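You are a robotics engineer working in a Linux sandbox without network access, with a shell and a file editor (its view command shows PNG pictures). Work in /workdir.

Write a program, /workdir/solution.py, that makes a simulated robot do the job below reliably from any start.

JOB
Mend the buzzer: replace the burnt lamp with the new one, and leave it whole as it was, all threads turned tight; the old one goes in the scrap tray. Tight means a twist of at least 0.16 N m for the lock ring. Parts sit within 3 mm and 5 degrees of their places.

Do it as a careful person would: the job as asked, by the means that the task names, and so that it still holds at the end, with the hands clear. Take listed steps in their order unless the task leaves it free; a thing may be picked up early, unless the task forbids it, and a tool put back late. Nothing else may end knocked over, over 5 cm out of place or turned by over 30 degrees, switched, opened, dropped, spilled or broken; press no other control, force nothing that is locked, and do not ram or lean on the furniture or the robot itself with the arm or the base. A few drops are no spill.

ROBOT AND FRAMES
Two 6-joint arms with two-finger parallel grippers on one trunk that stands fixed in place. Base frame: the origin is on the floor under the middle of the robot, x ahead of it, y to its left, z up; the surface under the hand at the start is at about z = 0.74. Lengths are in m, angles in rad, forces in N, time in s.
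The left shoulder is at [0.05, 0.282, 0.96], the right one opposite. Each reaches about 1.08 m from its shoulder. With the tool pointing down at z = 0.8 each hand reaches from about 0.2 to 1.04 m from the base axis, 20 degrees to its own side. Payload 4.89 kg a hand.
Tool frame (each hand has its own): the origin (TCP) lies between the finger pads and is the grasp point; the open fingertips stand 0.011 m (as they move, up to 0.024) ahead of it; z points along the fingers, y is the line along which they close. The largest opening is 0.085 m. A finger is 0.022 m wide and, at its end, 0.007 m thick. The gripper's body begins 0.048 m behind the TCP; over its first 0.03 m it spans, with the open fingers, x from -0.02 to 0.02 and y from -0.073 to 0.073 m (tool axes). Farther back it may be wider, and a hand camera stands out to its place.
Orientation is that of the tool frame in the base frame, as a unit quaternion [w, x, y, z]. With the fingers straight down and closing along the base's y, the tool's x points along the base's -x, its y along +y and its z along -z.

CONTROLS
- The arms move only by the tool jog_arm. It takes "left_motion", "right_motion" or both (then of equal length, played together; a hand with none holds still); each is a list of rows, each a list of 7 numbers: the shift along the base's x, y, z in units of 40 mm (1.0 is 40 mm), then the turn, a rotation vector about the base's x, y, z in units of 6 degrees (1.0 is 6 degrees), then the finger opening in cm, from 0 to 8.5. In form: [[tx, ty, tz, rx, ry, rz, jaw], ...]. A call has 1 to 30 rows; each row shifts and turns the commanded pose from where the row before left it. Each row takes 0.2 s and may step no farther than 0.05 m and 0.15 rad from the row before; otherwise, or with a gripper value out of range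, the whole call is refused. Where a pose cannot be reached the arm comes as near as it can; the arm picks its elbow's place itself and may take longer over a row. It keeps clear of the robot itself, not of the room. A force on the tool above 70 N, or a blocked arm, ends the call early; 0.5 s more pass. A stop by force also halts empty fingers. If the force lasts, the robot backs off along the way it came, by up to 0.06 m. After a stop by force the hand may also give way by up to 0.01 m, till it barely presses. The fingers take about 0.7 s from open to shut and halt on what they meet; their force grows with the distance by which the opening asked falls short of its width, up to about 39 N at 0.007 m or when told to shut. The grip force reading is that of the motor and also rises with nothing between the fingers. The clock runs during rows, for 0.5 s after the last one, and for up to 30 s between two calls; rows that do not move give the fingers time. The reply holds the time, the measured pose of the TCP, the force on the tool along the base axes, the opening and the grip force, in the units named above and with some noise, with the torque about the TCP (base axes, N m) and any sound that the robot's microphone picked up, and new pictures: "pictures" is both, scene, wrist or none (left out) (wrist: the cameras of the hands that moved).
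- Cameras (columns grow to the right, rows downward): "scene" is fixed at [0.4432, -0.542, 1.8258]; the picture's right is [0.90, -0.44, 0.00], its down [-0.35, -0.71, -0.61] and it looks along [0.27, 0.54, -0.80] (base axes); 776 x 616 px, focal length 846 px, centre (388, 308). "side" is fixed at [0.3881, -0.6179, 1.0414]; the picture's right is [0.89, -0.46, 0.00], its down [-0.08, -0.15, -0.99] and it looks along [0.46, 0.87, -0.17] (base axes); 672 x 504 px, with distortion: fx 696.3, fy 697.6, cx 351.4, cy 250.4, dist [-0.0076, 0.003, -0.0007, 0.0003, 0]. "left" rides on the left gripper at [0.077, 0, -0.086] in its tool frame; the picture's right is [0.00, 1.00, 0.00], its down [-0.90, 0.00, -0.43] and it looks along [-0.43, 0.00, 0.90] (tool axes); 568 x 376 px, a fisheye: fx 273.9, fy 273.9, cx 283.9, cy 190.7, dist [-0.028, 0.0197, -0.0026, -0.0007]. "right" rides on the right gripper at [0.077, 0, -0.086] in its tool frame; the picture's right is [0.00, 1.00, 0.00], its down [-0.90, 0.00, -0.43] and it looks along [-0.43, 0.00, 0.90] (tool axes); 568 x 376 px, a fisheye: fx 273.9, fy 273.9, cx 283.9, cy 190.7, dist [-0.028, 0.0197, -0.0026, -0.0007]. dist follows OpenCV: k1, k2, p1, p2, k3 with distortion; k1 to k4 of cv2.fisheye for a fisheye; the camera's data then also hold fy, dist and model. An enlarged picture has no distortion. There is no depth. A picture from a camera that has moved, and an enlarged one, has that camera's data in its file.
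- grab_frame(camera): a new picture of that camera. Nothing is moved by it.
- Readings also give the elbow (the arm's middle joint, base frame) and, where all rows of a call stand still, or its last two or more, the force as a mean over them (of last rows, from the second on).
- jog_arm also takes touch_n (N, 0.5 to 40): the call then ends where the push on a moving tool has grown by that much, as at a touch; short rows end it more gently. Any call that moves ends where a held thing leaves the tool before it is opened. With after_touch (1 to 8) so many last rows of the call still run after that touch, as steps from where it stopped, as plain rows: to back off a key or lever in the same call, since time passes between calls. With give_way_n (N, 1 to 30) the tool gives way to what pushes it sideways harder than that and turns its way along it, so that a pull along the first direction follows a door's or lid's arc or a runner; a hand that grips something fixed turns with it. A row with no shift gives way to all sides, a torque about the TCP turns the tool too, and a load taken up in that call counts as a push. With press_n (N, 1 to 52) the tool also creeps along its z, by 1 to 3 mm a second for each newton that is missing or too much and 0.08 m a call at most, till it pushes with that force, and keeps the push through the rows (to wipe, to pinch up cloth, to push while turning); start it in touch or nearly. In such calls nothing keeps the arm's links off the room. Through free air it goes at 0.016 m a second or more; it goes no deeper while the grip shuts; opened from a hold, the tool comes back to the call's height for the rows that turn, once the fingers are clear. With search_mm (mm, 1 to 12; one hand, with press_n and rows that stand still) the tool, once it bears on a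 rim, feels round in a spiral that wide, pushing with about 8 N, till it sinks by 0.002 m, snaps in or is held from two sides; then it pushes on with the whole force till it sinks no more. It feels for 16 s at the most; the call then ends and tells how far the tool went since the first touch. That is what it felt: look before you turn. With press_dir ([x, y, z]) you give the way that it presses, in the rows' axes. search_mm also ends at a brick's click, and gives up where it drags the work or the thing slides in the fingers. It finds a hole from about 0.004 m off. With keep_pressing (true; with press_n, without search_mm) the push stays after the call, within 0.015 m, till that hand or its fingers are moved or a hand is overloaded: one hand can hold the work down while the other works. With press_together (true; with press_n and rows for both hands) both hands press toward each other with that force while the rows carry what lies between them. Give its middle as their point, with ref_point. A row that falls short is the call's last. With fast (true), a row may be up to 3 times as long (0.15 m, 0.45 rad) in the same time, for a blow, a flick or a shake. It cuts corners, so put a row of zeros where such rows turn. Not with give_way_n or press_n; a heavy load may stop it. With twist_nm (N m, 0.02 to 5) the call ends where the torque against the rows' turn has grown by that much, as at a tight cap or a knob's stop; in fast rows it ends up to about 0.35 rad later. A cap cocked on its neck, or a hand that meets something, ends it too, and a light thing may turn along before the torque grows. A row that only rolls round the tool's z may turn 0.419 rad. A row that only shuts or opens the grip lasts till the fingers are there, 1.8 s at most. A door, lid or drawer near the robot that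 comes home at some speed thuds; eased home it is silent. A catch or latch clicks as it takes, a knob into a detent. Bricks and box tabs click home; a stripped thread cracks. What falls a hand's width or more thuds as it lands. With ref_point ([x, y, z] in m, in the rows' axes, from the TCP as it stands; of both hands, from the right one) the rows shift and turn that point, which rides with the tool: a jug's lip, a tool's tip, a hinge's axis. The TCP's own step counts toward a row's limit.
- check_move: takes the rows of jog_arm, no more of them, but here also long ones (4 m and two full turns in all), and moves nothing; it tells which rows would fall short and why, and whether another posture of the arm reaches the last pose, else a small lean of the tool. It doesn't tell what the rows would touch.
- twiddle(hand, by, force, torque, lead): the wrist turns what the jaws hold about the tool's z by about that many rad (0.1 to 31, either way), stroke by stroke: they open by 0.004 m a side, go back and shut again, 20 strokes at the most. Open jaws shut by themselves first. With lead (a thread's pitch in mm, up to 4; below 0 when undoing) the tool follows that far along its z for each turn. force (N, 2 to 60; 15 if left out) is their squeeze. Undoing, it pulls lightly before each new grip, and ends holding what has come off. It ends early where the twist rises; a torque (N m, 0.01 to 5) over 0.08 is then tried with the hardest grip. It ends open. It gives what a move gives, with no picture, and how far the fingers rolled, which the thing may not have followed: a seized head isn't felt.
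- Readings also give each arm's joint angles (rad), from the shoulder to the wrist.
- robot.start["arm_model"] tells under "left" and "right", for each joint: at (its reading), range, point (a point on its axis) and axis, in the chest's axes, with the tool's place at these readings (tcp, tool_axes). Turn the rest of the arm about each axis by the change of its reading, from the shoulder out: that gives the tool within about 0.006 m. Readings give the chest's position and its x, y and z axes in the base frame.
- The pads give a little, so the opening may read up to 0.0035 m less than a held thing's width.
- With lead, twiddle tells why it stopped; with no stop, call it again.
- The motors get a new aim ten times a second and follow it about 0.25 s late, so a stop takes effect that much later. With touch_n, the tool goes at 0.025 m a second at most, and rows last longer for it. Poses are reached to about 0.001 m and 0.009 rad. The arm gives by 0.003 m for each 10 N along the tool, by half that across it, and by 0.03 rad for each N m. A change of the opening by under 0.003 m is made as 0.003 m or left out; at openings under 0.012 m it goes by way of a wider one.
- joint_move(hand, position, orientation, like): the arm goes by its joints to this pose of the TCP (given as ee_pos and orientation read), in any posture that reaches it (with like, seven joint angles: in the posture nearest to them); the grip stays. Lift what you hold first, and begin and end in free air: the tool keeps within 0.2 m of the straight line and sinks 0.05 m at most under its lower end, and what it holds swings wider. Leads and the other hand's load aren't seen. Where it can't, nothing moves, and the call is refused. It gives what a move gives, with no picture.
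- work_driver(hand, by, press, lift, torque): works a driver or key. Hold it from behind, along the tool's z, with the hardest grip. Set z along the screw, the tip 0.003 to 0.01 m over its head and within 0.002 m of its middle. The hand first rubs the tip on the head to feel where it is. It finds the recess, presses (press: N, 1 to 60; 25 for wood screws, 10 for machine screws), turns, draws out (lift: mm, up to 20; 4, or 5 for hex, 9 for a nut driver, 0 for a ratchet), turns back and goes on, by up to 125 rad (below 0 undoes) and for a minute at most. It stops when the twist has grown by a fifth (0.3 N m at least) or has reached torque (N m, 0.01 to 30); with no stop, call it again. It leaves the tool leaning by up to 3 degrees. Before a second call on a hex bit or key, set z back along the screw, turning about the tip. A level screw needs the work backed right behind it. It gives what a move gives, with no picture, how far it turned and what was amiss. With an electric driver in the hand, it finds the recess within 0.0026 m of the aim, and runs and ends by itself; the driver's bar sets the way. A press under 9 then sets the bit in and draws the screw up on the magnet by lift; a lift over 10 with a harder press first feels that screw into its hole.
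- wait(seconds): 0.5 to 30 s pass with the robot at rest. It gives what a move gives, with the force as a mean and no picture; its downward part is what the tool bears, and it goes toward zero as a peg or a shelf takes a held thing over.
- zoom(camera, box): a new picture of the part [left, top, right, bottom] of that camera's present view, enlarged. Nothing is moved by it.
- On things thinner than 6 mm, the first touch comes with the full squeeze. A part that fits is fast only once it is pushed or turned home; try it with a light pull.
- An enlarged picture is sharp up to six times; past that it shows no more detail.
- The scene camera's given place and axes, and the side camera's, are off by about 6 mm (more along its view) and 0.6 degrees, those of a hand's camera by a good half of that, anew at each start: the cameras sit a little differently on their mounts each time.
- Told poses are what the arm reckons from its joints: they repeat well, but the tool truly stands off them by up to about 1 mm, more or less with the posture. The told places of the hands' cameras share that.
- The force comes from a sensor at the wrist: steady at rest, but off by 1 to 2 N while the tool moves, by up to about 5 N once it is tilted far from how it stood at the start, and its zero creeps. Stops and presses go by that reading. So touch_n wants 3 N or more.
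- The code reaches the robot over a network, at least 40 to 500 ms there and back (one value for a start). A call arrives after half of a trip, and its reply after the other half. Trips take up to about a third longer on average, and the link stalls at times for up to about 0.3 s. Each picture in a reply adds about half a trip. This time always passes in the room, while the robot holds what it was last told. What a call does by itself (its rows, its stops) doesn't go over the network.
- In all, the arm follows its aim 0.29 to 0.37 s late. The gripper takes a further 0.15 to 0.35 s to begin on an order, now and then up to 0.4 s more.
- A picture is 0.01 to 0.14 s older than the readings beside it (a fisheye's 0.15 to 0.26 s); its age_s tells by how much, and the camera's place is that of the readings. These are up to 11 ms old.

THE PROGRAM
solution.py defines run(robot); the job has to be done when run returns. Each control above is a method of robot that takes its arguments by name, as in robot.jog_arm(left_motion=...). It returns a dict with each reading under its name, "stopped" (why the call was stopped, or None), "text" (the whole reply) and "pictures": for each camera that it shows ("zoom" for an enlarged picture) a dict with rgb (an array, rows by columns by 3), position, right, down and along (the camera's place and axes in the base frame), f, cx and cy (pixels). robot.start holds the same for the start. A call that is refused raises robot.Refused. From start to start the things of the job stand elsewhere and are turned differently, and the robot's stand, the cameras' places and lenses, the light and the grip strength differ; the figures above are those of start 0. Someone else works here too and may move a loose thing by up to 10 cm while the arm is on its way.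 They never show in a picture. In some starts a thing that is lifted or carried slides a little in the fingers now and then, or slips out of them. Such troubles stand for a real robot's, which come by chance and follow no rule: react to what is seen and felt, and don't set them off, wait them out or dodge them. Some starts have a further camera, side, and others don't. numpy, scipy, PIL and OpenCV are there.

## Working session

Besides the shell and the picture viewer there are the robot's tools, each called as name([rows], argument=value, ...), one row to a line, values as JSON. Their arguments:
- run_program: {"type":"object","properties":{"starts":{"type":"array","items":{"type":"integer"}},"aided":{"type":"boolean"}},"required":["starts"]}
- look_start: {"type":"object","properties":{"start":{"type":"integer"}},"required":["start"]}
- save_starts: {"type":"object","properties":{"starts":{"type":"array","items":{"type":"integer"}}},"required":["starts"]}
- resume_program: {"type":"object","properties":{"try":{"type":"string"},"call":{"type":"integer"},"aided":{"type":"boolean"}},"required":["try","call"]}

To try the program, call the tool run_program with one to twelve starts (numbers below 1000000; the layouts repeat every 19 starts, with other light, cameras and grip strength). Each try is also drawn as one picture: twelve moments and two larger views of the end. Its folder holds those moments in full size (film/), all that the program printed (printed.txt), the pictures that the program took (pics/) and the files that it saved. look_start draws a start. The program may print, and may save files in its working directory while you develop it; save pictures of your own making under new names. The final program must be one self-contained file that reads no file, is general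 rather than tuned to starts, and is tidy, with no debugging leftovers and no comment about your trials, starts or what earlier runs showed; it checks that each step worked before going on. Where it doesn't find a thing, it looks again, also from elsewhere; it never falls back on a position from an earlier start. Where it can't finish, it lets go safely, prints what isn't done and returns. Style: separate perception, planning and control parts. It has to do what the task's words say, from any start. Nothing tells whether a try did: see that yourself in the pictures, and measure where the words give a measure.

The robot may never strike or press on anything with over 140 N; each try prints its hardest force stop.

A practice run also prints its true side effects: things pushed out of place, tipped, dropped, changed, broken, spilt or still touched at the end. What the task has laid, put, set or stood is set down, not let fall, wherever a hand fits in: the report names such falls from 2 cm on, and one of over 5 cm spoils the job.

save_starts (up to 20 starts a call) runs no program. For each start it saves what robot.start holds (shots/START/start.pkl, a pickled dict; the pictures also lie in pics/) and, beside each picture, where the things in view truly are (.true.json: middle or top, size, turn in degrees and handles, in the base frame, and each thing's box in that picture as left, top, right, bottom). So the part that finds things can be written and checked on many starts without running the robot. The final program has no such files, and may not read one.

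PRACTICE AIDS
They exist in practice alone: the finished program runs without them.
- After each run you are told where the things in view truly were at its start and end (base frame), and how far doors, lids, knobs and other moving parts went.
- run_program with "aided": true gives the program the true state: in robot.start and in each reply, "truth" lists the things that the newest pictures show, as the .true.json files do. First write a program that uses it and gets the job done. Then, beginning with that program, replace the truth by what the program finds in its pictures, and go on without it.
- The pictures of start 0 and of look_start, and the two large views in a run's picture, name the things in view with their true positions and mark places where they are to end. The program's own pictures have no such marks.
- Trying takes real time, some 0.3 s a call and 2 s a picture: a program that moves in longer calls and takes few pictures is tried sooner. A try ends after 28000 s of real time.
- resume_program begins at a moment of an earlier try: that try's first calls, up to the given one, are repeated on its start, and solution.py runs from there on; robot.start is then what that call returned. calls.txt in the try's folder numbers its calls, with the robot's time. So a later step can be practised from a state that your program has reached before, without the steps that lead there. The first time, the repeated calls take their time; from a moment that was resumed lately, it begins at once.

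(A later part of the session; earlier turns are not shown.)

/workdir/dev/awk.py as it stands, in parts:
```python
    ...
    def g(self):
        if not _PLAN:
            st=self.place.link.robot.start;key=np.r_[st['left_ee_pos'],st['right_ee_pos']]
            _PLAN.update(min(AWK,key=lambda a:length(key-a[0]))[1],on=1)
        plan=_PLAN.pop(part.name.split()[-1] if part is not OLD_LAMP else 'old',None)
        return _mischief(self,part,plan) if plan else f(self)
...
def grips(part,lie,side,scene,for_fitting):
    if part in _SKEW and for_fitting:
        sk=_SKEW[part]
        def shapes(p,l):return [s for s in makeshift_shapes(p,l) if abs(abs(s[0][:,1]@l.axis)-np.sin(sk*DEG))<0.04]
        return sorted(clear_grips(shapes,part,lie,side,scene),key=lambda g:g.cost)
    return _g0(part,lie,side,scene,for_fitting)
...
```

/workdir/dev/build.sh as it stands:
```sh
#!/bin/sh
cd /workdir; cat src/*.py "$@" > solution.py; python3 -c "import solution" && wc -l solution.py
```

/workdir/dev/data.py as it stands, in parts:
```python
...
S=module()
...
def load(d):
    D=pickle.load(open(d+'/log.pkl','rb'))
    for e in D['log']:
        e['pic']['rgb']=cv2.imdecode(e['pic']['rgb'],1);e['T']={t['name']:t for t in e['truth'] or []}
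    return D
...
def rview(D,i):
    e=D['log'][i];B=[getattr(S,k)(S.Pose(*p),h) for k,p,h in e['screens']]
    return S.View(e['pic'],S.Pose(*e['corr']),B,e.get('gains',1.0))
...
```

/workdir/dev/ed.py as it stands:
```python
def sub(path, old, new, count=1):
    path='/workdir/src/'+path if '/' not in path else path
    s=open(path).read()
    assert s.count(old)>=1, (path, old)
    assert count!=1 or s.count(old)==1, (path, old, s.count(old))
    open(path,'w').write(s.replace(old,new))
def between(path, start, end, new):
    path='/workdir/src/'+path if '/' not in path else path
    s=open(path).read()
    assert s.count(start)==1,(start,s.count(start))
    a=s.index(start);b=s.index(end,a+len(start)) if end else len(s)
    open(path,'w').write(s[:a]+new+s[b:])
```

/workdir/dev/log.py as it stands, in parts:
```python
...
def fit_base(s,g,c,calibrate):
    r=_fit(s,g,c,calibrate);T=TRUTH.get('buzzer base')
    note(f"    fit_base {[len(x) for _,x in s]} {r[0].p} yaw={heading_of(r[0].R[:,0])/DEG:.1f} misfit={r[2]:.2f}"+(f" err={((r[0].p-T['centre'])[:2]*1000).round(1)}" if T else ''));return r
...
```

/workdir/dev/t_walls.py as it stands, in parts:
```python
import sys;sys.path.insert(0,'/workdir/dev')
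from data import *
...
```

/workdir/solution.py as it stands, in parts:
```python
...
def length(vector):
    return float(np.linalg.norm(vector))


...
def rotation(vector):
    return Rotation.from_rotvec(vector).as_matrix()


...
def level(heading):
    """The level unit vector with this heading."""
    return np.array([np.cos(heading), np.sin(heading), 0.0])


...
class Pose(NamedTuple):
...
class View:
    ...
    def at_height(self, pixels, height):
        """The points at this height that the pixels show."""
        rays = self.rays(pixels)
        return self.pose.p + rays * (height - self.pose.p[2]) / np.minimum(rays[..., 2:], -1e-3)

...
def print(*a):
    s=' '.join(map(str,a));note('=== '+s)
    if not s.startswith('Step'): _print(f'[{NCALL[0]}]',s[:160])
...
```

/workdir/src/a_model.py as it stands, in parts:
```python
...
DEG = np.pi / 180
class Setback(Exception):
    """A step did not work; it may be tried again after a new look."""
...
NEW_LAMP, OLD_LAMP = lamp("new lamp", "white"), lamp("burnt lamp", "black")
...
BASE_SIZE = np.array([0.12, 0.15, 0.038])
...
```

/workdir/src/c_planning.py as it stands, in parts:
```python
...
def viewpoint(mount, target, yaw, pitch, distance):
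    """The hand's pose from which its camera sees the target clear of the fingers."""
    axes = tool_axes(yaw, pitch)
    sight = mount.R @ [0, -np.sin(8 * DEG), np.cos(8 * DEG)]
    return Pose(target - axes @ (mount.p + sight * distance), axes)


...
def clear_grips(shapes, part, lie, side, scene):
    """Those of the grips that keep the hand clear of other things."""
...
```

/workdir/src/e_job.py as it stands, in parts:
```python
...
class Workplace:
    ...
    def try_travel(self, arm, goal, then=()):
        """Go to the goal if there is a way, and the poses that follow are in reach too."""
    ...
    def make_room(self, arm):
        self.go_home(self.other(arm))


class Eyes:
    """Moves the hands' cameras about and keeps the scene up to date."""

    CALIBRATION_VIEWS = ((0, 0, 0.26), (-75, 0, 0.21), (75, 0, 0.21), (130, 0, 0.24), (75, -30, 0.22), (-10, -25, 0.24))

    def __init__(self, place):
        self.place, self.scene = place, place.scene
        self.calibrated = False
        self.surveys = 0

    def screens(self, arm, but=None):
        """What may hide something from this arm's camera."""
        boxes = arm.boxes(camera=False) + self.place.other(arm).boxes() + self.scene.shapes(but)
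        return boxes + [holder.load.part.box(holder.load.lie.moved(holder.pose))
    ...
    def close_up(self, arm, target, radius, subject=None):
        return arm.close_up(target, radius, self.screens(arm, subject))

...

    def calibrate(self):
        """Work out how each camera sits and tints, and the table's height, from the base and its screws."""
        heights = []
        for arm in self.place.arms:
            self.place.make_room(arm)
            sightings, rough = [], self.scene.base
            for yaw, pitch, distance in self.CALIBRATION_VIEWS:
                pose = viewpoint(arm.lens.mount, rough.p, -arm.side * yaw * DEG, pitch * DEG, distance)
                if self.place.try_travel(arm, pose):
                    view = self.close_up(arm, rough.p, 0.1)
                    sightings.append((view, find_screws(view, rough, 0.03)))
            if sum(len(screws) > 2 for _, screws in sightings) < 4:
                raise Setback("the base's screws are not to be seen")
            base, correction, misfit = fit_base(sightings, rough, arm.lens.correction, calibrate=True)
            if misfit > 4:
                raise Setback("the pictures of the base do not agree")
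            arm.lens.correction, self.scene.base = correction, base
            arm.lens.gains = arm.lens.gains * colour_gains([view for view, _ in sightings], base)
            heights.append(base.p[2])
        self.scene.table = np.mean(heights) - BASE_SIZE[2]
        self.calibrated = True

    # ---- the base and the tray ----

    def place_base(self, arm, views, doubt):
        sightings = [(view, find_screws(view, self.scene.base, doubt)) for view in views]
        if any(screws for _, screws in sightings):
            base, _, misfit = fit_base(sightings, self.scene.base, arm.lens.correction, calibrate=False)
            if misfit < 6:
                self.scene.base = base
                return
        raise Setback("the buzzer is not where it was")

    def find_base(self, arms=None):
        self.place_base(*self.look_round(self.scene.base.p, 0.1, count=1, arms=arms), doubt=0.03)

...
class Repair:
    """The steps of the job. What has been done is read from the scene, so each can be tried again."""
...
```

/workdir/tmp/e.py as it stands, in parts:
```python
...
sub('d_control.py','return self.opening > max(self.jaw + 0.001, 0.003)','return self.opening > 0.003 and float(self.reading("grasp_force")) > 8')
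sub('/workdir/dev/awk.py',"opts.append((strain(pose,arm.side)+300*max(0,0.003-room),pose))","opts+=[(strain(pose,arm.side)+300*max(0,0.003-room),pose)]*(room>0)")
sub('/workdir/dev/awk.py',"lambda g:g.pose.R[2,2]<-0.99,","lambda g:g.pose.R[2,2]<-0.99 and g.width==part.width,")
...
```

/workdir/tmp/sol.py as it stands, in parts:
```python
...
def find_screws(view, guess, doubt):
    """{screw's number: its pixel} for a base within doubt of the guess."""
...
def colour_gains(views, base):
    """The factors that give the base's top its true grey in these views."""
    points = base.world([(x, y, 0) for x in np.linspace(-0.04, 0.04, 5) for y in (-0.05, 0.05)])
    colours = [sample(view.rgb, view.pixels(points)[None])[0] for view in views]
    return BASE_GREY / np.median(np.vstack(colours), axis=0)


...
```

```bash
cd /workdir && grep -E "^(24[0-9]|25[0-3]) " -A1 runs/040_start1023/trace.txt | cut -c1-330 | grep -v '^--' ; python3 - <<'E'
import sys; sys.path.insert(0,'/workdir/dev')
from ed import sub
sub('/workdir/dev/awk.py',"return sorted(clear_grips(shapes,part,lie,side,scene),key=lambda g:g.cost)","return sorted([g._replace(slack=g.width-min(part.height,part.width)) for g in clear_grips(shapes,part,lie,side,scene)],key=lambda g:g.cost)")
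E
cat > tmp/state_lamp_home.py <<'E'

_init=Repair.__init__
def _init2(self,robot):
    _init(self,robot);self.scene.fitted={NEW_LAMP};self.lamp_is_home=True
    for a in self.place.arms: a.jaw=round(a.opening,3)
Repair.__init__=_init2
E
dev/build.sh dev/log.py tmp/state_lamp_home.py
```

```text
240 take_stock/search/look_round/close_up/close_up pic#39
    match_loose new lamp pics[38, 39] q=0.76 at [ 0.827  -0.2506  0.748 ] tilt=90 head=-121 err=[-0.  -0.6  1. ] truetilt=90 (1.3s)
242 t=561.9 g/insert_lamp/find_base/look_round/try_travel/move R p=[0.7554, 0.034, 0.9004] yaw=30 lean=20 F=[0.0, -0.6, -1.1] Tz=0.05 w=0.0848 g=0.1
243 g/insert_lamp/find_base/look_round/close_up/close_up pic#40
    fit_base [4] [0.7858 0.0497 0.7785] yaw=-0.3 misfit=0.20 err=[ 0.8 -0.3]
244 t=565.0 g/insert_lamp/take_for_fitting/take/set_jaw R p=[0.7554, 0.034, 0.9004] yaw=30 lean=20 F=[-0.1, -0.5, -1.1] Tz=0.06 w=0.03 g=0.0
246 t=569.7 g/insert_lamp/take_for_fitting/take/try_travel/move R p=[0.7927, -0.146, 0.8851] yaw=-60 lean=34 F=[-0.4, 0.4, -0.6] Tz=-0.02 w=0.03 g=0.0
247 t=573.7 g/insert_lamp/take_for_fitting/take/try_travel/move R p=[0.8181, -0.2664, 0.8149] yaw=-121 lean=45 F=[-1.2, -0.4, 0.1] Tz=-0.05 w=0.03 g=0.0
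248 g/insert_lamp/take_for_fitting/take/check_loose/close_up/close_up pic#41
    match_near new lamp pics[41] q=0.76 at [ 0.8273 -0.2507  0.7483] tilt=90 head=-121 vs believed [ 0.4 -0.2  0.3] 0.1deg err=[ 0.3 -0.7  1.3] truetilt=90 (0.4s)
249 t=576.4 g/insert_lamp/take_for_fitting/take/move R p=[0.818, -0.2664, 0.8168] yaw=-121 lean=45 F=[-1.2, -0.3, -0.6] Tz=-0.05 w=0.03 g=0.1
250 t=583.5 g/insert_lamp/take_for_fitting/take/feel R p=[0.8179, -0.2663, 0.7649] yaw=-121 lean=45 F=[-1.2, 0.0, 0.7] Tz=-0.04 w=0.03 g=0.1 STOP[stopped in row 29 (right hand): the force on the tool changed by as much as was asked; the] >> new lamp[0.914, -0.274, 0.748]y-37.0t90
251 t=585.2 g/insert_lamp/take_for_fitting/take/withdraw R p=[0.8176, -0.2663, 0.7657] yaw=-121 lean=45 F=[-1.1, -0.1, -0.1] Tz=-0.08 w=0.03 g=0.0
252 t=587.2 g/insert_lamp/take_for_fitting/take/grip/set_jaw R p=[0.8176, -0.2663, 0.7657] yaw=-121 lean=45 F=[-1.0, -0.4, -0.3] Tz=-0.04 w=0.0 g=26.7
=== Setback: the fingers missed the new lamp
253 t=590.2 let_go/free/back_out/withdraw R p=[0.7959, -0.3032, 0.823] yaw=-121 lean=45 F=[-1.1, 0.1, -0.7] Tz=-0.09 w=0.0 g=26.9
254 t=592.7 take_stock/survey/set_jaw R p=[0.7959, -0.3032, 0.823] yaw=-121 lean=45 F=[-1.1, 0.2, -0.8] Tz=-0.09 w=0.0851 g=0.1
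2225 solution.py
```

resume_program(try="038_start1031", call=288, aided=true)

```text
start 1031: the program crashed; ended at 603 s after 0 calls; force stops 0; side effects: none; picture: runs/041_start1031/film.png
truly, at the start (base frame, m): red dome middle [0.735, -0.05, 0.811], turned -90.0 degrees; new lamp middle [0.6, -0.086, 0.747], turned 76.0 degrees; lock ring middle [0.735, -0.05, 0.79], turned -90.0 degrees; buzz scrap top [0.635, 0.165, 0.744], turned -68.0 degrees; scrap tray middle [0.635, 0.165, 0.754], turned -68.0 degrees; lamp holder middle [0.715, -0.25, 0.748], turned -90.0 degrees; buzzer base middle [0.735, -0.05, 0.768], turned -90.0 degrees
truly, at the end (base frame, m): red dome middle [0.651, -0.09, 0.762], turned 7.0 degrees; new lamp middle [0.735, -0.05, 0.804], turned -83.0 degrees; lock ring middle [0.551, 0.01, 0.748], turned 135.0 degrees; burnt lamp middle [0.624, 0.15, 0.751], turned 121.0 degrees; buzz scrap top [0.635, 0.165, 0.744], turned -68.0 degrees; buzzer base middle [0.735, -0.05, 0.768], turned -90.0 degrees; scrap tray middle [0.635, 0.165, 0.754], turned -68.0 degrees; lamp holder middle [0.715, -0.25, 0.748], turned -90.0 degrees; leaflet middle [0.986, 0.06, 0.873], turned -100.0 degrees
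[0] __init__
    self.lens = Lens(link.robot.start["pictures"][name], self.pose)
                     ~~~~~~~~~~~~~~~~~~~~~~~~~~~~^^^^^^
KeyError: 'left'

calls 0 pics 0 cpu 0 t None
Traceback (most recent call last):
  File "solution.py", line 2218, in run
    st={k:v for k,v in robot.start.items() if k!='pictures'};st['pictures']={k:robot.start['pictures'][k] for k in('left','right')}
                                                                               ~~~~~~~~~~~~~~~~~~~~~~~^^^
KeyError: 'left'
```

```bash
cd /workdir && cat > tmp/state_lamp_home.py <<'E'

_init=Repair.__init__
def _init2(self,robot):
    for n in('left','right'): robot.start['pictures'][n]=robot.grab_frame(camera=n)['pictures'][n]
    _init(self,robot);self.scene.fitted={NEW_LAMP};self.lamp_is_home=True
    for a in self.place.arms: a.jaw=min(.085,round(a.opening,3))
Repair.__init__=_init2
E
dev/build.sh dev/log.py tmp/state_lamp_home.py
```

```text
2226 solution.py
```

resume_program(try="038_start1031", call=288, aided=true)

```text
start 1031: the program ran to its end; ended at 1456 s after 393 calls; force stops 0; side effects: none; picture: runs/042_start1031/film.png
truly, at the start (base frame, m): red dome middle [0.735, -0.05, 0.811], turned -90.0 degrees; new lamp middle [0.6, -0.086, 0.747], turned 76.0 degrees; lock ring middle [0.735, -0.05, 0.79], turned -90.0 degrees; buzz scrap top [0.635, 0.165, 0.744], turned -68.0 degrees; scrap tray middle [0.635, 0.165, 0.754], turned -68.0 degrees; lamp holder middle [0.715, -0.25, 0.748], turned -90.0 degrees; buzzer base middle [0.735, -0.05, 0.768], turned -90.0 degrees
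truly, at the end (base frame, m): red dome middle [0.734, -0.051, 0.811], turned 120.0 degrees; new lamp middle [0.735, -0.051, 0.804], turned -83.0 degrees; lock ring middle [0.735, -0.051, 0.79], turned 124.0 degrees; burnt lamp middle [0.624, 0.15, 0.751], turned 121.0 degrees; buzz scrap top [0.635, 0.165, 0.744], turned -68.0 degrees; lamp holder middle [0.715, -0.25, 0.748], turned -90.0 degrees; scrap tray middle [0.635, 0.165, 0.754], turned -68.0 degrees; buzzer base middle [0.735, -0.051, 0.768], turned -90.0 degrees
[33] Setback: the base's screws are not to be seen
[65] Setback: the pictures of the base do not agree
[367] The lock ring bears a twist of 0.52 N m.
[391] The buzzer is mended.
calls 391 pics 82 cpu 157 t 1455.8
```

```bash
cd /workdir && head -110 runs/042_start1031/trace.txt | cut -c1-190; cat dev/show.py
```

```text
1 t=605.0 take_stock/survey/set_jaw R p=[0.671, -0.0205, 0.883] yaw=-0 lean=0 F=[0.0, -0.6, -0.4] Tz=0.01 w=0.0851 g=0.1 >> red dome[0.651, -0.09, 0.762]y7.0t96 new lamp[0.735, -0.05, 0.804]
3 t=608.5 take_stock/survey/travel/try_travel/move R p=[0.5801, -0.1993, 1.0502] yaw=-0 lean=0 F=[0.2, -0.7, 0.3] Tz=0.0 w=0.0851 g=0.0
5 t=611.3 take_stock/survey/travel/try_travel/move L p=[0.5805, 0.2001, 1.0501] yaw=0 lean=0 F=[-0.6, 0.6, -1.2] Tz=0.01 w=0.0851 g=0.1
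6 take_stock/survey/picture pic#0
7 take_stock/survey/picture pic#1
9 t=614.8 take_stock/survey/travel/try_travel/move R p=[0.7999, -0.1997, 1.0499] yaw=-0 lean=0 F=[-0.2, -0.9, 0.1] Tz=-0.01 w=0.0851 g=0.1
11 t=618.1 take_stock/survey/travel/try_travel/move L p=[0.7993, 0.2001, 1.0503] yaw=0 lean=0 F=[-0.9, 0.5, -0.9] Tz=0.02 w=0.0851 g=0.0
12 take_stock/survey/picture pic#2
13 take_stock/survey/picture pic#3
15 t=622.9 take_stock/calibrate/make_room/go_home/travel/try_travel/move R p=[0.5502, -0.3602, 1.0206] yaw=-0 lean=0 F=[0.5, -0.9, -0.2] Tz=0.02 w=0.0851 g=0.1
17 t=626.5 take_stock/calibrate/try_travel/move L p=[0.7034, -0.0509, 0.9391] yaw=-0 lean=0 F=[-0.5, 0.5, -1.0] Tz=0.02 w=0.0851 g=0.1
18 take_stock/calibrate/close_up/close_up pic#4
20 t=630.5 take_stock/calibrate/try_travel/move L p=[0.7079, -0.04, 0.8918] yaw=75 lean=0 F=[-0.2, 0.0, -1.3] Tz=0.02 w=0.0851 g=0.1
21 take_stock/calibrate/close_up/close_up pic#5
23 t=636.5 take_stock/calibrate/try_travel/move L p=[0.71, -0.0648, 0.8921] yaw=-75 lean=0 F=[-0.4, 0.8, -0.3] Tz=0.01 w=0.0851 g=0.0
24 take_stock/calibrate/close_up/close_up pic#6
26 t=640.0 take_stock/calibrate/try_travel/move L p=[0.703, -0.0561, 0.9203] yaw=-130 lean=0 F=[-0.4, 0.1, -1.1] Tz=0.01 w=0.0851 g=0.1
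27 take_stock/calibrate/close_up/close_up pic#7
29 t=644.2 take_stock/calibrate/try_travel/move L p=[0.6919, -0.0008, 0.89] yaw=-75 lean=30 F=[-0.7, 0.9, -0.9] Tz=0.02 w=0.0851 g=0.0
30 take_stock/calibrate/close_up/close_up pic#8
32 t=649.4 take_stock/calibrate/try_travel/move L p=[0.6492, -0.0618, 0.9083] yaw=10 lean=24 F=[0.2, 0.1, -0.6] Tz=-0.02 w=0.0851 g=0.2
33 take_stock/calibrate/close_up/close_up pic#9
=== Setback: the base's screws are not to be seen
35 t=653.4 take_stock/survey/travel/try_travel/move L p=[0.5993, 0.2293, 1.0502] yaw=0 lean=0 F=[-0.3, 0.3, -0.6] Tz=0.01 w=0.0851 g=0.1
37 t=656.0 take_stock/survey/travel/try_travel/move R p=[0.6001, -0.2297, 1.0495] yaw=0 lean=0 F=[0.3, -0.7, 0.1] Tz=-0.01 w=0.0851 g=0.0
38 take_stock/survey/picture pic#10
39 take_stock/survey/picture pic#11
41 t=659.6 take_stock/survey/travel/try_travel/move L p=[0.8205, 0.23, 1.0501] yaw=0 lean=0 F=[-0.6, 0.7, -0.3] Tz=0.02 w=0.0851 g=0.0
43 t=662.8 take_stock/survey/travel/try_travel/move R p=[0.82, -0.2305, 1.0506] yaw=-0 lean=0 F=[-0.2, -0.3, -0.3] Tz=0.02 w=0.0851 g=0.0
44 take_stock/survey/picture pic#12
45 take_stock/survey/picture pic#13
47 t=667.8 take_stock/calibrate/make_room/go_home/travel/try_travel/move R p=[0.5508, -0.3598, 1.02] yaw=-0 lean=0 F=[0.6, -0.8, -0.4] Tz=0.02 w=0.0851 g=0.2
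49 t=671.6 take_stock/calibrate/try_travel/move L p=[0.7038, -0.0517, 0.9397] yaw=0 lean=0 F=[0.2, 1.0, -0.3] Tz=0.01 w=0.0851 g=0.1
50 take_stock/calibrate/close_up/close_up pic#14
52 t=675.6 take_stock/calibrate/try_travel/move L p=[0.7092, -0.0396, 0.8912] yaw=75 lean=0 F=[-0.4, 0.3, -1.1] Tz=0.02 w=0.0851 g=0.1
53 take_stock/calibrate/close_up/close_up pic#15
55 t=681.7 take_stock/calibrate/try_travel/move L p=[0.7115, -0.0644, 0.891] yaw=-75 lean=0 F=[-0.3, 0.4, -0.7] Tz=0.02 w=0.0851 g=0.0
56 take_stock/calibrate/close_up/close_up pic#16
58 t=685.1 take_stock/calibrate/try_travel/move L p=[0.7048, -0.056, 0.9209] yaw=-130 lean=0 F=[0.1, 0.4, -1.0] Tz=0.0 w=0.0851 g=0.1
59 take_stock/calibrate/close_up/close_up pic#17
61 t=689.3 take_stock/calibrate/try_travel/move L p=[0.6934, -0.0017, 0.8896] yaw=-75 lean=30 F=[-0.7, 0.7, -1.1] Tz=0.02 w=0.0851 g=0.1
62 take_stock/calibrate/close_up/close_up pic#18
64 t=694.5 take_stock/calibrate/try_travel/move L p=[0.6509, -0.061, 0.9078] yaw=10 lean=25 F=[0.5, -0.4, -1.1] Tz=0.02 w=0.0851 g=0.1
65 take_stock/calibrate/close_up/close_up pic#19
    fit_base [4, 0, 4, 3, 3, 4] [ 0.7889 -0.4443  0.923 ] yaw=168.7 misfit=381.83 err=[  53.9 -394.3]
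=== Setback: the pictures of the base do not agree
67 t=699.5 take_stock/survey/travel/try_travel/move L p=[0.5407, 0.2797, 1.0497] yaw=-0 lean=0 F=[-0.2, 0.4, -0.7] Tz=0.01 w=0.0851 g=0.0
69 t=701.7 take_stock/survey/travel/try_travel/move R p=[0.5399, -0.2797, 1.05] yaw=-0 lean=0 F=[-0.1, -1.3, -0.1] Tz=0.01 w=0.0851 g=0.1
70 take_stock/survey/picture pic#20
71 take_stock/survey/picture pic#21
73 t=705.2 take_stock/survey/travel/try_travel/move L p=[0.7593, 0.2796, 1.0494] yaw=-0 lean=0 F=[-0.2, 0.9, -0.5] Tz=0.02 w=0.0851 g=0.2
75 t=708.5 take_stock/survey/travel/try_travel/move R p=[0.7597, -0.28, 1.0502] yaw=-0 lean=0 F=[-0.3, -0.5, 0.0] Tz=0.01 w=0.0851 g=0.0
76 take_stock/survey/picture pic#22
77 take_stock/survey/picture pic#23
79 t=713.0 take_stock/calibrate/make_room/go_home/travel/try_travel/move R p=[0.55, -0.3604, 1.0197] yaw=-0 lean=0 F=[0.3, -0.8, 0.3] Tz=0.02 w=0.0851 g=0.0
81 t=717.1 take_stock/calibrate/try_travel/move L p=[0.7041, -0.0525, 0.9396] yaw=-0 lean=0 F=[0.1, 0.3, -0.5] Tz=0.01 w=0.0851 g=0.2
82 take_stock/calibrate/close_up/close_up pic#24
84 t=721.1 take_stock/calibrate/try_travel/move L p=[0.709, -0.04, 0.8906] yaw=75 lean=0 F=[-0.2, 0.5, -0.5] Tz=0.03 w=0.0851 g=0.1
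85 take_stock/calibrate/close_up/close_up pic#25
87 t=727.1 take_stock/calibrate/try_travel/move L p=[0.7112, -0.0659, 0.8933] yaw=-75 lean=0 F=[-0.4, 0.8, -1.1] Tz=0.02 w=0.0851 g=0.0
88 take_stock/calibrate/close_up/close_up pic#26
90 t=730.5 take_stock/calibrate/try_travel/move L p=[0.704, -0.0566, 0.9205] yaw=-130 lean=0 F=[-0.3, 0.4, -1.1] Tz=0.01 w=0.0851 g=0.0
91 take_stock/calibrate/close_up/close_up pic#27
93 t=734.8 take_stock/calibrate/try_travel/move L p=[0.6932, -0.0027, 0.8898] yaw=-75 lean=30 F=[-0.2, 1.1, -1.4] Tz=-0.03 w=0.0851 g=0.2
94 take_stock/calibrate/close_up/close_up pic#28
96 t=740.0 take_stock/calibrate/try_travel/move L p=[0.6508, -0.0627, 0.9075] yaw=10 lean=25 F=[0.2, 0.1, -1.0] Tz=-0.02 w=0.0851 g=0.1
97 take_stock/calibrate/close_up/close_up pic#29
    fit_base [4, 0, 4, 3, 3, 4] [ 0.7345 -0.0504  0.7783] yaw=0.4 misfit=0.72 err=[-0.5 -0.4]
99 t=745.0 take_stock/calibrate/make_room/go_home/travel/try_travel/move L p=[0.5497, 0.3606, 1.0207] yaw=0 lean=0 F=[0.4, 0.1, -0.5] Tz=0.01 w=0.0851 g=0.1
101 t=749.3 take_stock/calibrate/try_travel/move R p=[0.732, -0.0494, 0.9404] yaw=0 lean=0 F=[0.1, -0.9, 0.3] Tz=0.02 w=0.0851 g=0.0
102 take_stock/calibrate/close_up/close_up pic#30
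104 t=753.2 take_stock/calibrate/try_travel/move R p=[0.7386, -0.063, 0.893] yaw=-75 lean=0 F=[0.0, -0.8, 0.2] Tz=0.03 w=0.0851 g=0.1
105 take_stock/calibrate/close_up/close_up pic#31
107 t=759.3 take_stock/calibrate/try_travel/move R p=[0.7365, -0.0374, 0.8927] yaw=75 lean=0 F=[0.4, -1.2, 0.0] Tz=0.03 w=0.0851 g=0.1
108 take_stock/calibrate/close_up/close_up pic#32
110 t=762.6 take_stock/calibrate/try_travel/move R p=[0.7316, -0.048, 0.9214] yaw=130 lean=0 F=[0.2, -0.2, -0.6] Tz=0.02 w=0.0851 g=0.1
111 take_stock/calibrate/close_up/close_up pic#33
113 t=766.9 take_stock/calibrate/try_travel/move R p=[0.7199, -0.1015, 0.8916] yaw=75 lean=30 F=[-0.3, -1.2, -0.7] Tz=0.03 w=0.0851 g=0.0
114 take_stock/calibrate/close_up/close_up pic#34
116 t=772.1 take_stock/calibrate/try_travel/move R p=[0.6786, -0.0409, 0.9105] yaw=-10 lean=25 F=[0.0, -1.3, 0.4] Tz=0.11 w=0.0851 g=0.0
117 take_stock/calibrate/close_up/close_up pic#35
    fit_base [4, 4, 4, 4, 4, 4] [ 0.7349 -0.0504  0.7782] yaw=0.0 misfit=0.59 err=[-0.1 -0.4]
119 t=775.3 take_stock/survey/travel/try_travel/move R p=[0.6106, -0.1597, 1.0503] yaw=-0 lean=1 F=[0.1, -0.7, -0.5] Tz=-0.01 w=0.0851 g=0.0
121 t=778.6 take_stock/survey/travel/try_travel/move L p=[0.6098, 0.1597, 1.0499] yaw=0 lean=0 F=[-0.6, 0.9, -0.6] Tz=0.01 w=0.0851 g=0.0
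122 take_stock/survey/picture pic#36
123 take_stock/survey/picture pic#37
125 t=782.1 take_stock/survey/travel/try_travel/move L p=[0.8297, 0.1603, 1.0493] yaw=0 lean=0 F=[-1.1, -0.1, -0.4] Tz=0.02 w=0.0851 g=0.1
127 t=785.4 take_stock/survey/travel/try_travel/move R p=[0.8298, -0.16, 1.0502] yaw=0 lean=0 F=[-0.1, -1.1, 0.3] Tz=0.03 w=0.0851 g=0.1
128 take_stock/survey/picture pic#38
129 take_stock/survey/picture pic#39
131 t=790.5 take_stock/find_base/look_round/make_room/go_home/travel/try_travel/move L p=[0.5502, 0.3601, 1.0213] yaw=-0 lean=0 F=[-0.3, 0.7, -0.4] Tz=0.01 w=0.0851 g=0.2
133 t=793.8 take_stock/find_base/look_round/try_travel/move R p=[0.7183, -0.0495, 0.9033] yaw=0 lean=0 F=[0.5, -0.8, 0.1] Tz=0.01 w=0.0851 g=0.1
134 take_stock/find_base/look_round/close_up/close_up pic#40
    fit_base [4] [ 0.7347 -0.0502  0.7783] yaw=-180.0 misfit=0.12 err=[-0.3 -0.2]
    strays [(0.552, 0.011, 1662), (0.65, -0.092, 2200), (0.87, 0.597, 118), (0.914, 0.6, 75), (0.958, 0.6, 31), (1.032, 0.6, 118)]
136 t=797.0 take_stock/search/look_round/try_travel/move R p=[0.6602, -0.092, 0.8751] yaw=0 lean=1 F=[0.3, -0.5, 0.1] Tz=0.0 w=0.0851 g=0.1
137 take_stock/search/look_round/close_up/close_up pic#41
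139 t=802.2 take_stock/search/look_round/try_travel/move R p=[0.6449, -0.083, 0.8749] yaw=120 lean=0 F=[0.0, -0.7, 0.6] Tz=0.01 w=0.0851 g=0.1
140 take_stock/search/look_round/close_up/close_up pic#42
    match_loose lock ring pics[41, 42] q=0.24 at [ 0.6684 -0.0874  0.8084] tilt=90 head=-180 err=[117.4 -97.4  60.4] truetilt=0 (4.9s)
142 t=812.3 take_stock/search/look_round/make_room/go_home/travel/try_travel/move R p=[0.5497, -0.3603, 1.0203] yaw=-0 lean=1 F=[0.1, -0.1, 0.1] Tz=0.0 w=0.0851 g=0.0
144 t=816.6 take_stock/search/look_round/try_travel/move L p=[0.5622, 0.0117, 0.8727] yaw=0 lean=0 F=[-0.4, 0.5, -0.6] Tz=0.01 w=0.0851 g=0.1
145 take_stock/search/look_round/close_up/close_up pic#43
147 t=821.0 take_stock/search/look_round/try_travel/move L p=[0.5521, 0.0209, 0.8741] yaw=90 lean=0 F=[-0.5, 0.6, -0.9] Tz=0.02 w=0.0851 g=0.1
148 take_stock/search/look_round/close_up/close_up pic#44
    match_loose lock ring pics[43, 44] q=0.41 at [0.5509 0.009  0.7477] tilt=0 head=0 err=[-0.1 -1.  -0.3] truetilt=0 (4.9s)
150 t=830.3 take_stock/search/look_round/make_room/go_home/travel/try_travel/move L p=[0.5488, 0.3597, 1.0199] yaw=0 lean=0 F=[-0.7, 0.2, -1.2] Tz=0.01 w=0.0851 g=0.1
152 t=834.1 take_stock/search/look_round/try_travel/move R p=[0.6613, -0.0918, 0.8756] yaw=-0 lean=0 F=[-0.4, -1.2, 0.3] Tz=0.02 w=0.0851 g=0.1
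153 take_stock/search/look_round/close_up/close_up pic#45
155 t=839.3 take_stock/search/look_round/try_travel/move R p=[0.6443, -0.0835, 0.8741] yaw=120 lean=0 F=[0.7, -0.5, -0.4] Tz=0.03 w=0.0851 g=0.0
import sys;sys.path.insert(0,'/workdir/dev')
from data import *
# show.py run:pic,pic run:pic ...   (magenta = matched, cyan = believed)
ims=[];labs=[];cols=int(os.environ.get('COLS',3))
for a in sys.argv[1:]:
    r,ps=a.split(':');D=load('/workdir/runs/'+r)
    for i in map(int,ps.split(',')):
        v=rview(D,i);items=[];lab=f'{r} #{i}'
        for m in D['match']:
            if i in m['pics'] and not os.environ.get('RAW'):
                items.append((PART[m['part']],S.Lie(*m['lie']),(255,0,255)));lab+=f" q={m['q']:.2f}"
                if m['kind'] not in('match_resting','match_loose'):items.insert(0,(PART[m['part']],S.Lie(*m['arg']),(0,255,255)))
        ims.append(draw(v,items));labs.append(lab)
sheet(ims,cols,1500//cols,labels=labs,out='/workdir/tmp/a.png')
```

```bash
cd /workdir && python3 - <<'E'
import sys; sys.path.insert(0,'dev')
from ed import sub, between
between('e_job.py','''    def calibrate(self):''','''    # ---- the base and the tray ----''','''    def calibrate(self):
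        """Work out how each camera sits and tints, and the table's height, from the base and its screws."""
        heights = []
        for arm in self.place.arms:
            sightings, rough = self.sight_screws(arm)
            base, correction, misfit = fit_base(sightings, rough, arm.lens.correction, calibrate=True)
            if misfit > 4:
                raise Setback("the pictures of the base do not agree")
            arm.lens.correction, self.scene.base = correction, base
            arm.lens.gains = arm.lens.gains * colour_gains([view for view, _ in sightings], base)
            heights.append(base.p[2])
        self.scene.table = np.mean(heights) - BASE_SIZE[2]
        self.calibrated = True

    def sight_screws(self, arm):
        """Look at the base from all round; gives the (view, screws) pairs and the base's rough pose."""
        self.place.make_room(arm)
        sightings, rough = [], self.scene.base
        for yaw, pitch, distance in self.CALIBRATION_VIEWS:
            pose = viewpoint(arm.lens.mount, rough.p, -arm.side * yaw * DEG, pitch * DEG, distance)
            if not self.place.try_travel(arm, pose):
                continue
            view = self.close_up(arm, rough.p, 0.1)
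            screws = find_screws(view, rough, self.SURVEY_DOUBT)
            if len(screws) > 2:
                sightings.append((view, screws))
                rough = fit_base(sightings, rough, arm.lens.correction, calibrate=False)[0]
        if len(sightings) < 4:
            raise Setback("the base's screws are not to be seen")
        return sightings, rough

''')
sub('e_job.py','''(75, -30, 0.22), (-10, -25, 0.24))
''','''(75, -30, 0.22), (-10, -25, 0.24))
    SURVEY_DOUBT = 0.04     # how far off a survey may place the base
''')
sub('e_job.py',"count=1, arms=arms), doubt=0.03)","count=1, arms=arms), doubt=self.SURVEY_DOUBT)")
E
dev/build.sh dev/log.py tmp/state_lamp_home.py; sed -n 1,60p dev/data.py
```

```text
2236 solution.py
import sys,pickle,glob,os,types
import numpy as np,cv2
from PIL import Image
def module():
    fs=sorted(glob.glob('/workdir/src/*.py'))
    m=types.ModuleType('sol');sys.modules['sol']=m
    src=''.join(open(f).read() for f in fs);open('/workdir/tmp/sol.py','w').write(src)
    exec(compile(src,'/workdir/tmp/sol.py','exec'),m.__dict__);return m
S=module()
np.set_printoptions(precision=4,suppress=True,linewidth=170)
def tool(rd,n):
    w,x,y,z=rd[n+'_orientation'];return S.Pose(np.array(rd[n+'_ee_pos']),S.Rotation.from_quat([x,y,z,w]).as_matrix())
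def screens(rd):
    B=[]
    for n in('left','right'): B+=S.finger_boxes(tool(rd,n),rd[n+'_gripper_width'])+S.body_boxes(tool(rd,n))
    return B
def load(d):
    D=pickle.load(open(d+'/log.pkl','rb'))
    for e in D['log']:
        e['pic']['rgb']=cv2.imdecode(e['pic']['rgb'],1);e['T']={t['name']:t for t in e['truth'] or []}
    return D
def view(e,corr=None):
    return S.View(e['pic'],corr or S.ORIGIN,screens(e['readings']))
def sheet(ims,cols,w,out='tmp/a.png',labels=None):
    ims=[im if im.ndim==3 else np.dstack([im]*3) for im in ims]
    ims=[cv2.resize(np.ascontiguousarray(im).astype(np.uint8),(w,int(im.shape[0]*w/im.shape[1])),interpolation=cv2.INTER_AREA if im.shape[1]>w else cv2.INTER_LINEAR) for im in ims]
    h=max(im.shape[0] for im in ims);M=np.zeros((h*((len(ims)+cols-1)//cols),w*cols,3),np.uint8)
    for j,im in enumerate(ims):
        if labels: cv2.putText(im,str(labels[j]),(3,13),0,0.45,(255,255,0),1)
        M[(j//cols)*h:(j//cols)*h+im.shape[0],(j%cols)*w:(j%cols+1)*w]=im
    Image.fromarray(M).save(out)
def calib(D,cam):
    es=[e for e in D['log'] if e['tag']=='calib' and e['cam']==cam]
    b=[e['T']['buzzer base']['centre'] for e in es if 'buzzer base' in e['T']][0]
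    g=S.Pose(np.array([b[0],b[1],0.778]),np.eye(3))
    vs=[view(e) for e in es]
    for v in vs:v.screens.append(S.DOME.box(S.Lie(g.p+[0,0,0.033],S.UP)))
    return S.fit_base([(v,S.find_screws(v,g,0.03)) for v in vs],g,S.ORIGIN,True)
def overlay(v,part,lie,pad=None,col=(255,0,255),sp=None):
    im=v.rgb.copy();P,_=S.contour(part,lie,v.pose.p,sp or part.radius/12);P=P[v.shows(P)];px=v.pixels(P)
    k=1
    if pad and len(px):
        c=v.pixels(lie.middle);h=int(pad*v.focal[0]/S.length(lie.middle-v.pose.p));k=600/(2*h)
        M=np.array([[k,0,300-k*c[0]],[0,k,300-k*c[1]]]);im=cv2.warpAffine(im,M,(600,600),flags=cv2.INTER_CUBIC);px=(px-S.PIXEL_MIDDLE)*k+M[:,2]
    for u in px: cv2.circle(im,tuple(int(round(x*16)) for x in u),20,col,-1,cv2.LINE_AA,4)
    return im
PART={p.name:p for p in S.PARTS}
def rview(D,i):
    e=D['log'][i];B=[getattr(S,k)(S.Pose(*p),h) for k,p,h in e['screens']]
    return S.View(e['pic'],S.Pose(*e['corr']),B,e.get('gains',1.0))
def draw(v,items,centre=None,pad=None,size=600):
    im=v.rgb.copy();M=np.array([[1.,0,0],[0,1,0]]);k=1
    if pad:
        c=v.pixels(centre);h=pad*v.focal[0]/S.length(centre-v.pose.p);k=size/(2*h)
        M=np.array([[k,0,size/2-k*c[0]],[0,k,size/2-k*c[1]]]);im=cv2.warpAffine(im,M,(size,size),flags=cv2.INTER_CUBIC)
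    for part,lie,col in items:
        P,_=S.contour(part,lie,v.pose.p,part.radius/12);px=v.pixels(P[v.shows(P)])
        for u in (px-S.PIXEL_MIDDLE)*k+M[:,2]: cv2.circle(im,tuple(int(round(x*16)) for x in u),20,col,-1,cv2.LINE_AA,4)
    return im
def unsnap(d):
```

resume_program(try="038_start1031", call=288, aided=true)

```text
start 1031: the program ran to its end; ended at 1351 s after 315 calls; force stops 0; side effects: none; picture: runs/043_start1031/film.png
truly, at the start (base frame, m): red dome middle [0.735, -0.05, 0.811], turned -90.0 degrees; new lamp middle [0.6, -0.086, 0.747], turned 76.0 degrees; lock ring middle [0.735, -0.05, 0.79], turned -90.0 degrees; buzz scrap top [0.635, 0.165, 0.744], turned -68.0 degrees; scrap tray middle [0.635, 0.165, 0.754], turned -68.0 degrees; lamp holder middle [0.715, -0.25, 0.748], turned -90.0 degrees; buzzer base middle [0.735, -0.05, 0.768], turned -90.0 degrees
truly, at the end (base frame, m): red dome middle [0.733, -0.051, 0.811], turned 37.0 degrees; new lamp middle [0.733, -0.051, 0.804], turned -84.0 degrees; lock ring middle [0.733, -0.051, 0.789], turned 94.0 degrees; burnt lamp middle [0.624, 0.15, 0.751], turned 121.0 degrees; buzz scrap top [0.635, 0.165, 0.744], turned -68.0 degrees; lamp holder middle [0.715, -0.25, 0.748], turned -90.0 degrees; scrap tray middle [0.635, 0.165, 0.754], turned -68.0 degrees; buzzer base middle [0.733, -0.051, 0.768], turned -91.0 degrees
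[289] The lock ring bears a twist of 0.57 N m.
[313] The buzzer is mended.
calls 313 pics 62 cpu 154 t 1351.2
```

```bash
cd /workdir && grep "fit_base\|match_loose" runs/043_start1031/trace.txt | cut -c1-170; cat > dev/t_calib2.py <<'E'
import sys;sys.path.insert(0,'/workdir/dev')
from data import *
from multiprocessing import Pool
def one(d):
    D=load(d);out=[];rng=np.random.default_rng(len(d)+int(d[-2:]))
    for cam in('left','right'):
        idx=[i for i,e in enumerate(D['log']) if 'calibrate' in e['tag'] and e['cam']==cam][:6]
        vs=[rview(D,i) for i in idx]
        if len(vs)<6: continue
        g=S.Pose(vs[0].at_height(vs[0].size/2,0.778),np.eye(3))
        old=S.fit_base([(v,S.find_screws(v,g,0.03)) for v in vs],g,S.ORIGIN,True)
        r=S.Pose(g.p+S.level(rng.uniform(0,7))*0.025,S.rotation(S.UP*rng.choice([0,0.3,1.57,-1.57])));s=[]
        for v in vs:
            sc=S.find_screws(v,r,0.04)
            if len(sc)>2:
                s.append((v,sc));r=S.fit_base(s,r,S.ORIGIN,False)[0]
        new=S.fit_base(s,r,S.ORIGIN,True)
        out.append((len(s),S.length(new[0].p-old[0].p)*1000,new[2],old[2]))
    return d,out
if __name__=='__main__':
    ds=[os.path.dirname(p) for p in sorted(glob.glob('/workdir/runs/0[234][0789]_start????/log.pkl'))]
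    R=Pool(4).map(one,ds);A=np.array([o for _,oo in R for o in oo]);print(len(A),A.min(0),A.max(0))
    for d,oo in R:
        if any(o[0]<5 or o[1]>0.3 for o in oo):print(d,oo)
E
python3 dev/t_calib2.py; dev/build.sh; awk 'length>120' solution.py; md5sum solution.py
```

```text
    fit_base [4] [ 0.7338 -0.0537  0.778 ] yaw=179.8 misfit=5.81 err=[-1.2 -3.7]
    fit_base [4, 4] [ 0.7358 -0.0533  0.778 ] yaw=-179.9 misfit=9.63 err=[ 0.8 -3.3]
    fit_base [4, 4, 4] [ 0.7343 -0.0523  0.778 ] yaw=179.6 misfit=16.11 err=[-0.7 -2.3]
    fit_base [4, 4, 4, 4] [ 0.7339 -0.0518  0.778 ] yaw=179.6 misfit=17.76 err=[-1.1 -1.8]
    fit_base [4, 4, 4, 4, 4] [ 0.7336 -0.0505  0.778 ] yaw=179.7 misfit=19.00 err=[-1.4 -0.5]
    fit_base [4, 4, 4, 4, 4, 4] [ 0.7334 -0.0519  0.778 ] yaw=179.6 misfit=18.32 err=[-1.6 -1.9]
    fit_base [4, 4, 4, 4, 4, 4] [ 0.7345 -0.0505  0.7781] yaw=-179.7 misfit=1.08 err=[-0.5 -0.5]
    fit_base [4] [ 0.7322 -0.05    0.7781] yaw=-179.8 misfit=2.11 err=[-2.8 -0. ]
    fit_base [4, 4] [ 0.7332 -0.0492  0.7781] yaw=-179.8 misfit=8.24 err=[-1.8  0.8]
    fit_base [4, 4, 4] [ 0.7335 -0.05    0.7781] yaw=-179.8 misfit=10.50 err=[-1.5  0. ]
    fit_base [4, 4, 4, 4] [ 0.7343 -0.0509  0.7781] yaw=-179.9 misfit=11.69 err=[-0.7 -0.9]
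    fit_base [4, 4, 4, 4, 4] [ 0.734  -0.0516  0.7781] yaw=-180.0 misfit=13.44 err=[-1.  -1.6]
    fit_base [4, 4, 4, 4, 4, 4] [ 0.7336 -0.0507  0.7781] yaw=-179.8 misfit=13.22 err=[-1.4 -0.7]
    fit_base [4, 4, 4, 4, 4, 4] [ 0.7349 -0.0505  0.7784] yaw=-179.9 misfit=0.95 err=[-0.1 -0.5]
    fit_base [4] [ 0.7348 -0.0502  0.7783] yaw=-179.9 misfit=0.18 err=[-0.2 -0.2]
    match_loose lock ring pics[21, 22] q=0.22 at [ 0.668  -0.082   0.7705] tilt=90 head=2 err=[117.  -92.   22.5] truetilt=0 (4.8s)
    match_loose lock ring pics[23, 24] q=0.41 at [0.5514 0.0093 0.7476] tilt=0 head=0 err=[ 0.4 -0.7 -0.4] truetilt=0 (4.9s)
    match_loose red dome pics[25, 26] q=0.77 at [ 0.6508 -0.0908  0.7624] tilt=96 head=89 err=[-0.2 -0.8  0.4] truetilt=96 (1.3s)
    match_loose burnt lamp pics[27, 28] q=0.03 at [ 0.7612 -0.0462  0.8   ] tilt=90 head=7 err=[ 137.2 -196.2   49. ] truetilt=90 (7.8s)
    match_loose burnt lamp pics[29, 30] q=0.11 at [ 0.6662 -0.0925  0.7854] tilt=90 head=-72 err=[  42.2 -242.5   34.4] truetilt=90 (7.3s)
    match_loose burnt lamp pics[31, 32] q=0.21 at [ 0.6726 -0.1121  0.7921] tilt=16 head=-70 err=[  48.6 -262.1   41.1] truetilt=90 (13.2s)
    match_loose burnt lamp pics[33, 34] q=0.16 at [0.7875 0.0112 0.7881] tilt=22 head=-62 err=[ 163.5 -138.8   37.1] truetilt=90 (13.2s)
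    match_loose burnt lamp pics[35, 36] q=0.16 at [0.6786 0.0088 0.7951] tilt=21 head=-123 err=[  54.6 -141.2   44.1] truetilt=90 (13.2s)
    match_loose burnt lamp pics[37, 38] q=0.16 at [ 0.7886 -0.1144  0.7963] tilt=4 head=24 err=[ 164.6 -264.4   45.3] truetilt=90 (12.4s)
    match_loose burnt lamp pics[39, 40] q=0.23 at [0.5565 0.0157 0.77  ] tilt=28 head=-149 err=[ -67.5 -134.3   19. ] truetilt=90 (7.1s)
    match_loose burnt lamp pics[41, 42] q=0.03 at [ 0.7123 -0.3125  0.7448] tilt=90 head=0 err=[  88.3 -462.5   -6.2] truetilt=90 (19.9s)
    match_loose burnt lamp pics[43, 44] q=0.48 at [0.6237 0.1498 0.75  ] tilt=90 head=32 err=[-0.3 -0.2 -1. ] truetilt=90 (21.9s)
    fit_base [2] [ 0.7349 -0.0503  0.7783] yaw=-179.9 misfit=0.43 err=[-0.1 -0.3]
    fit_base [2] [ 0.7349 -0.0504  0.7783] yaw=-179.9 misfit=0.06 err=[-0.1 -0.4]
    fit_base [2] [ 0.7342 -0.0505  0.7783] yaw=-179.8 misfit=0.39 err=[ 0.2 -0.5]
    fit_base [4] [ 0.7331 -0.0514  0.7783] yaw=179.3 misfit=0.21 err=[ 0.1 -0.4]
120 [5.     0.0012 0.302  0.2863] [6.     0.0845 1.5852 1.5839]
2145 solution.py
10f41aae313c3bc3b4e16ff82f8e0f65  solution.py
```

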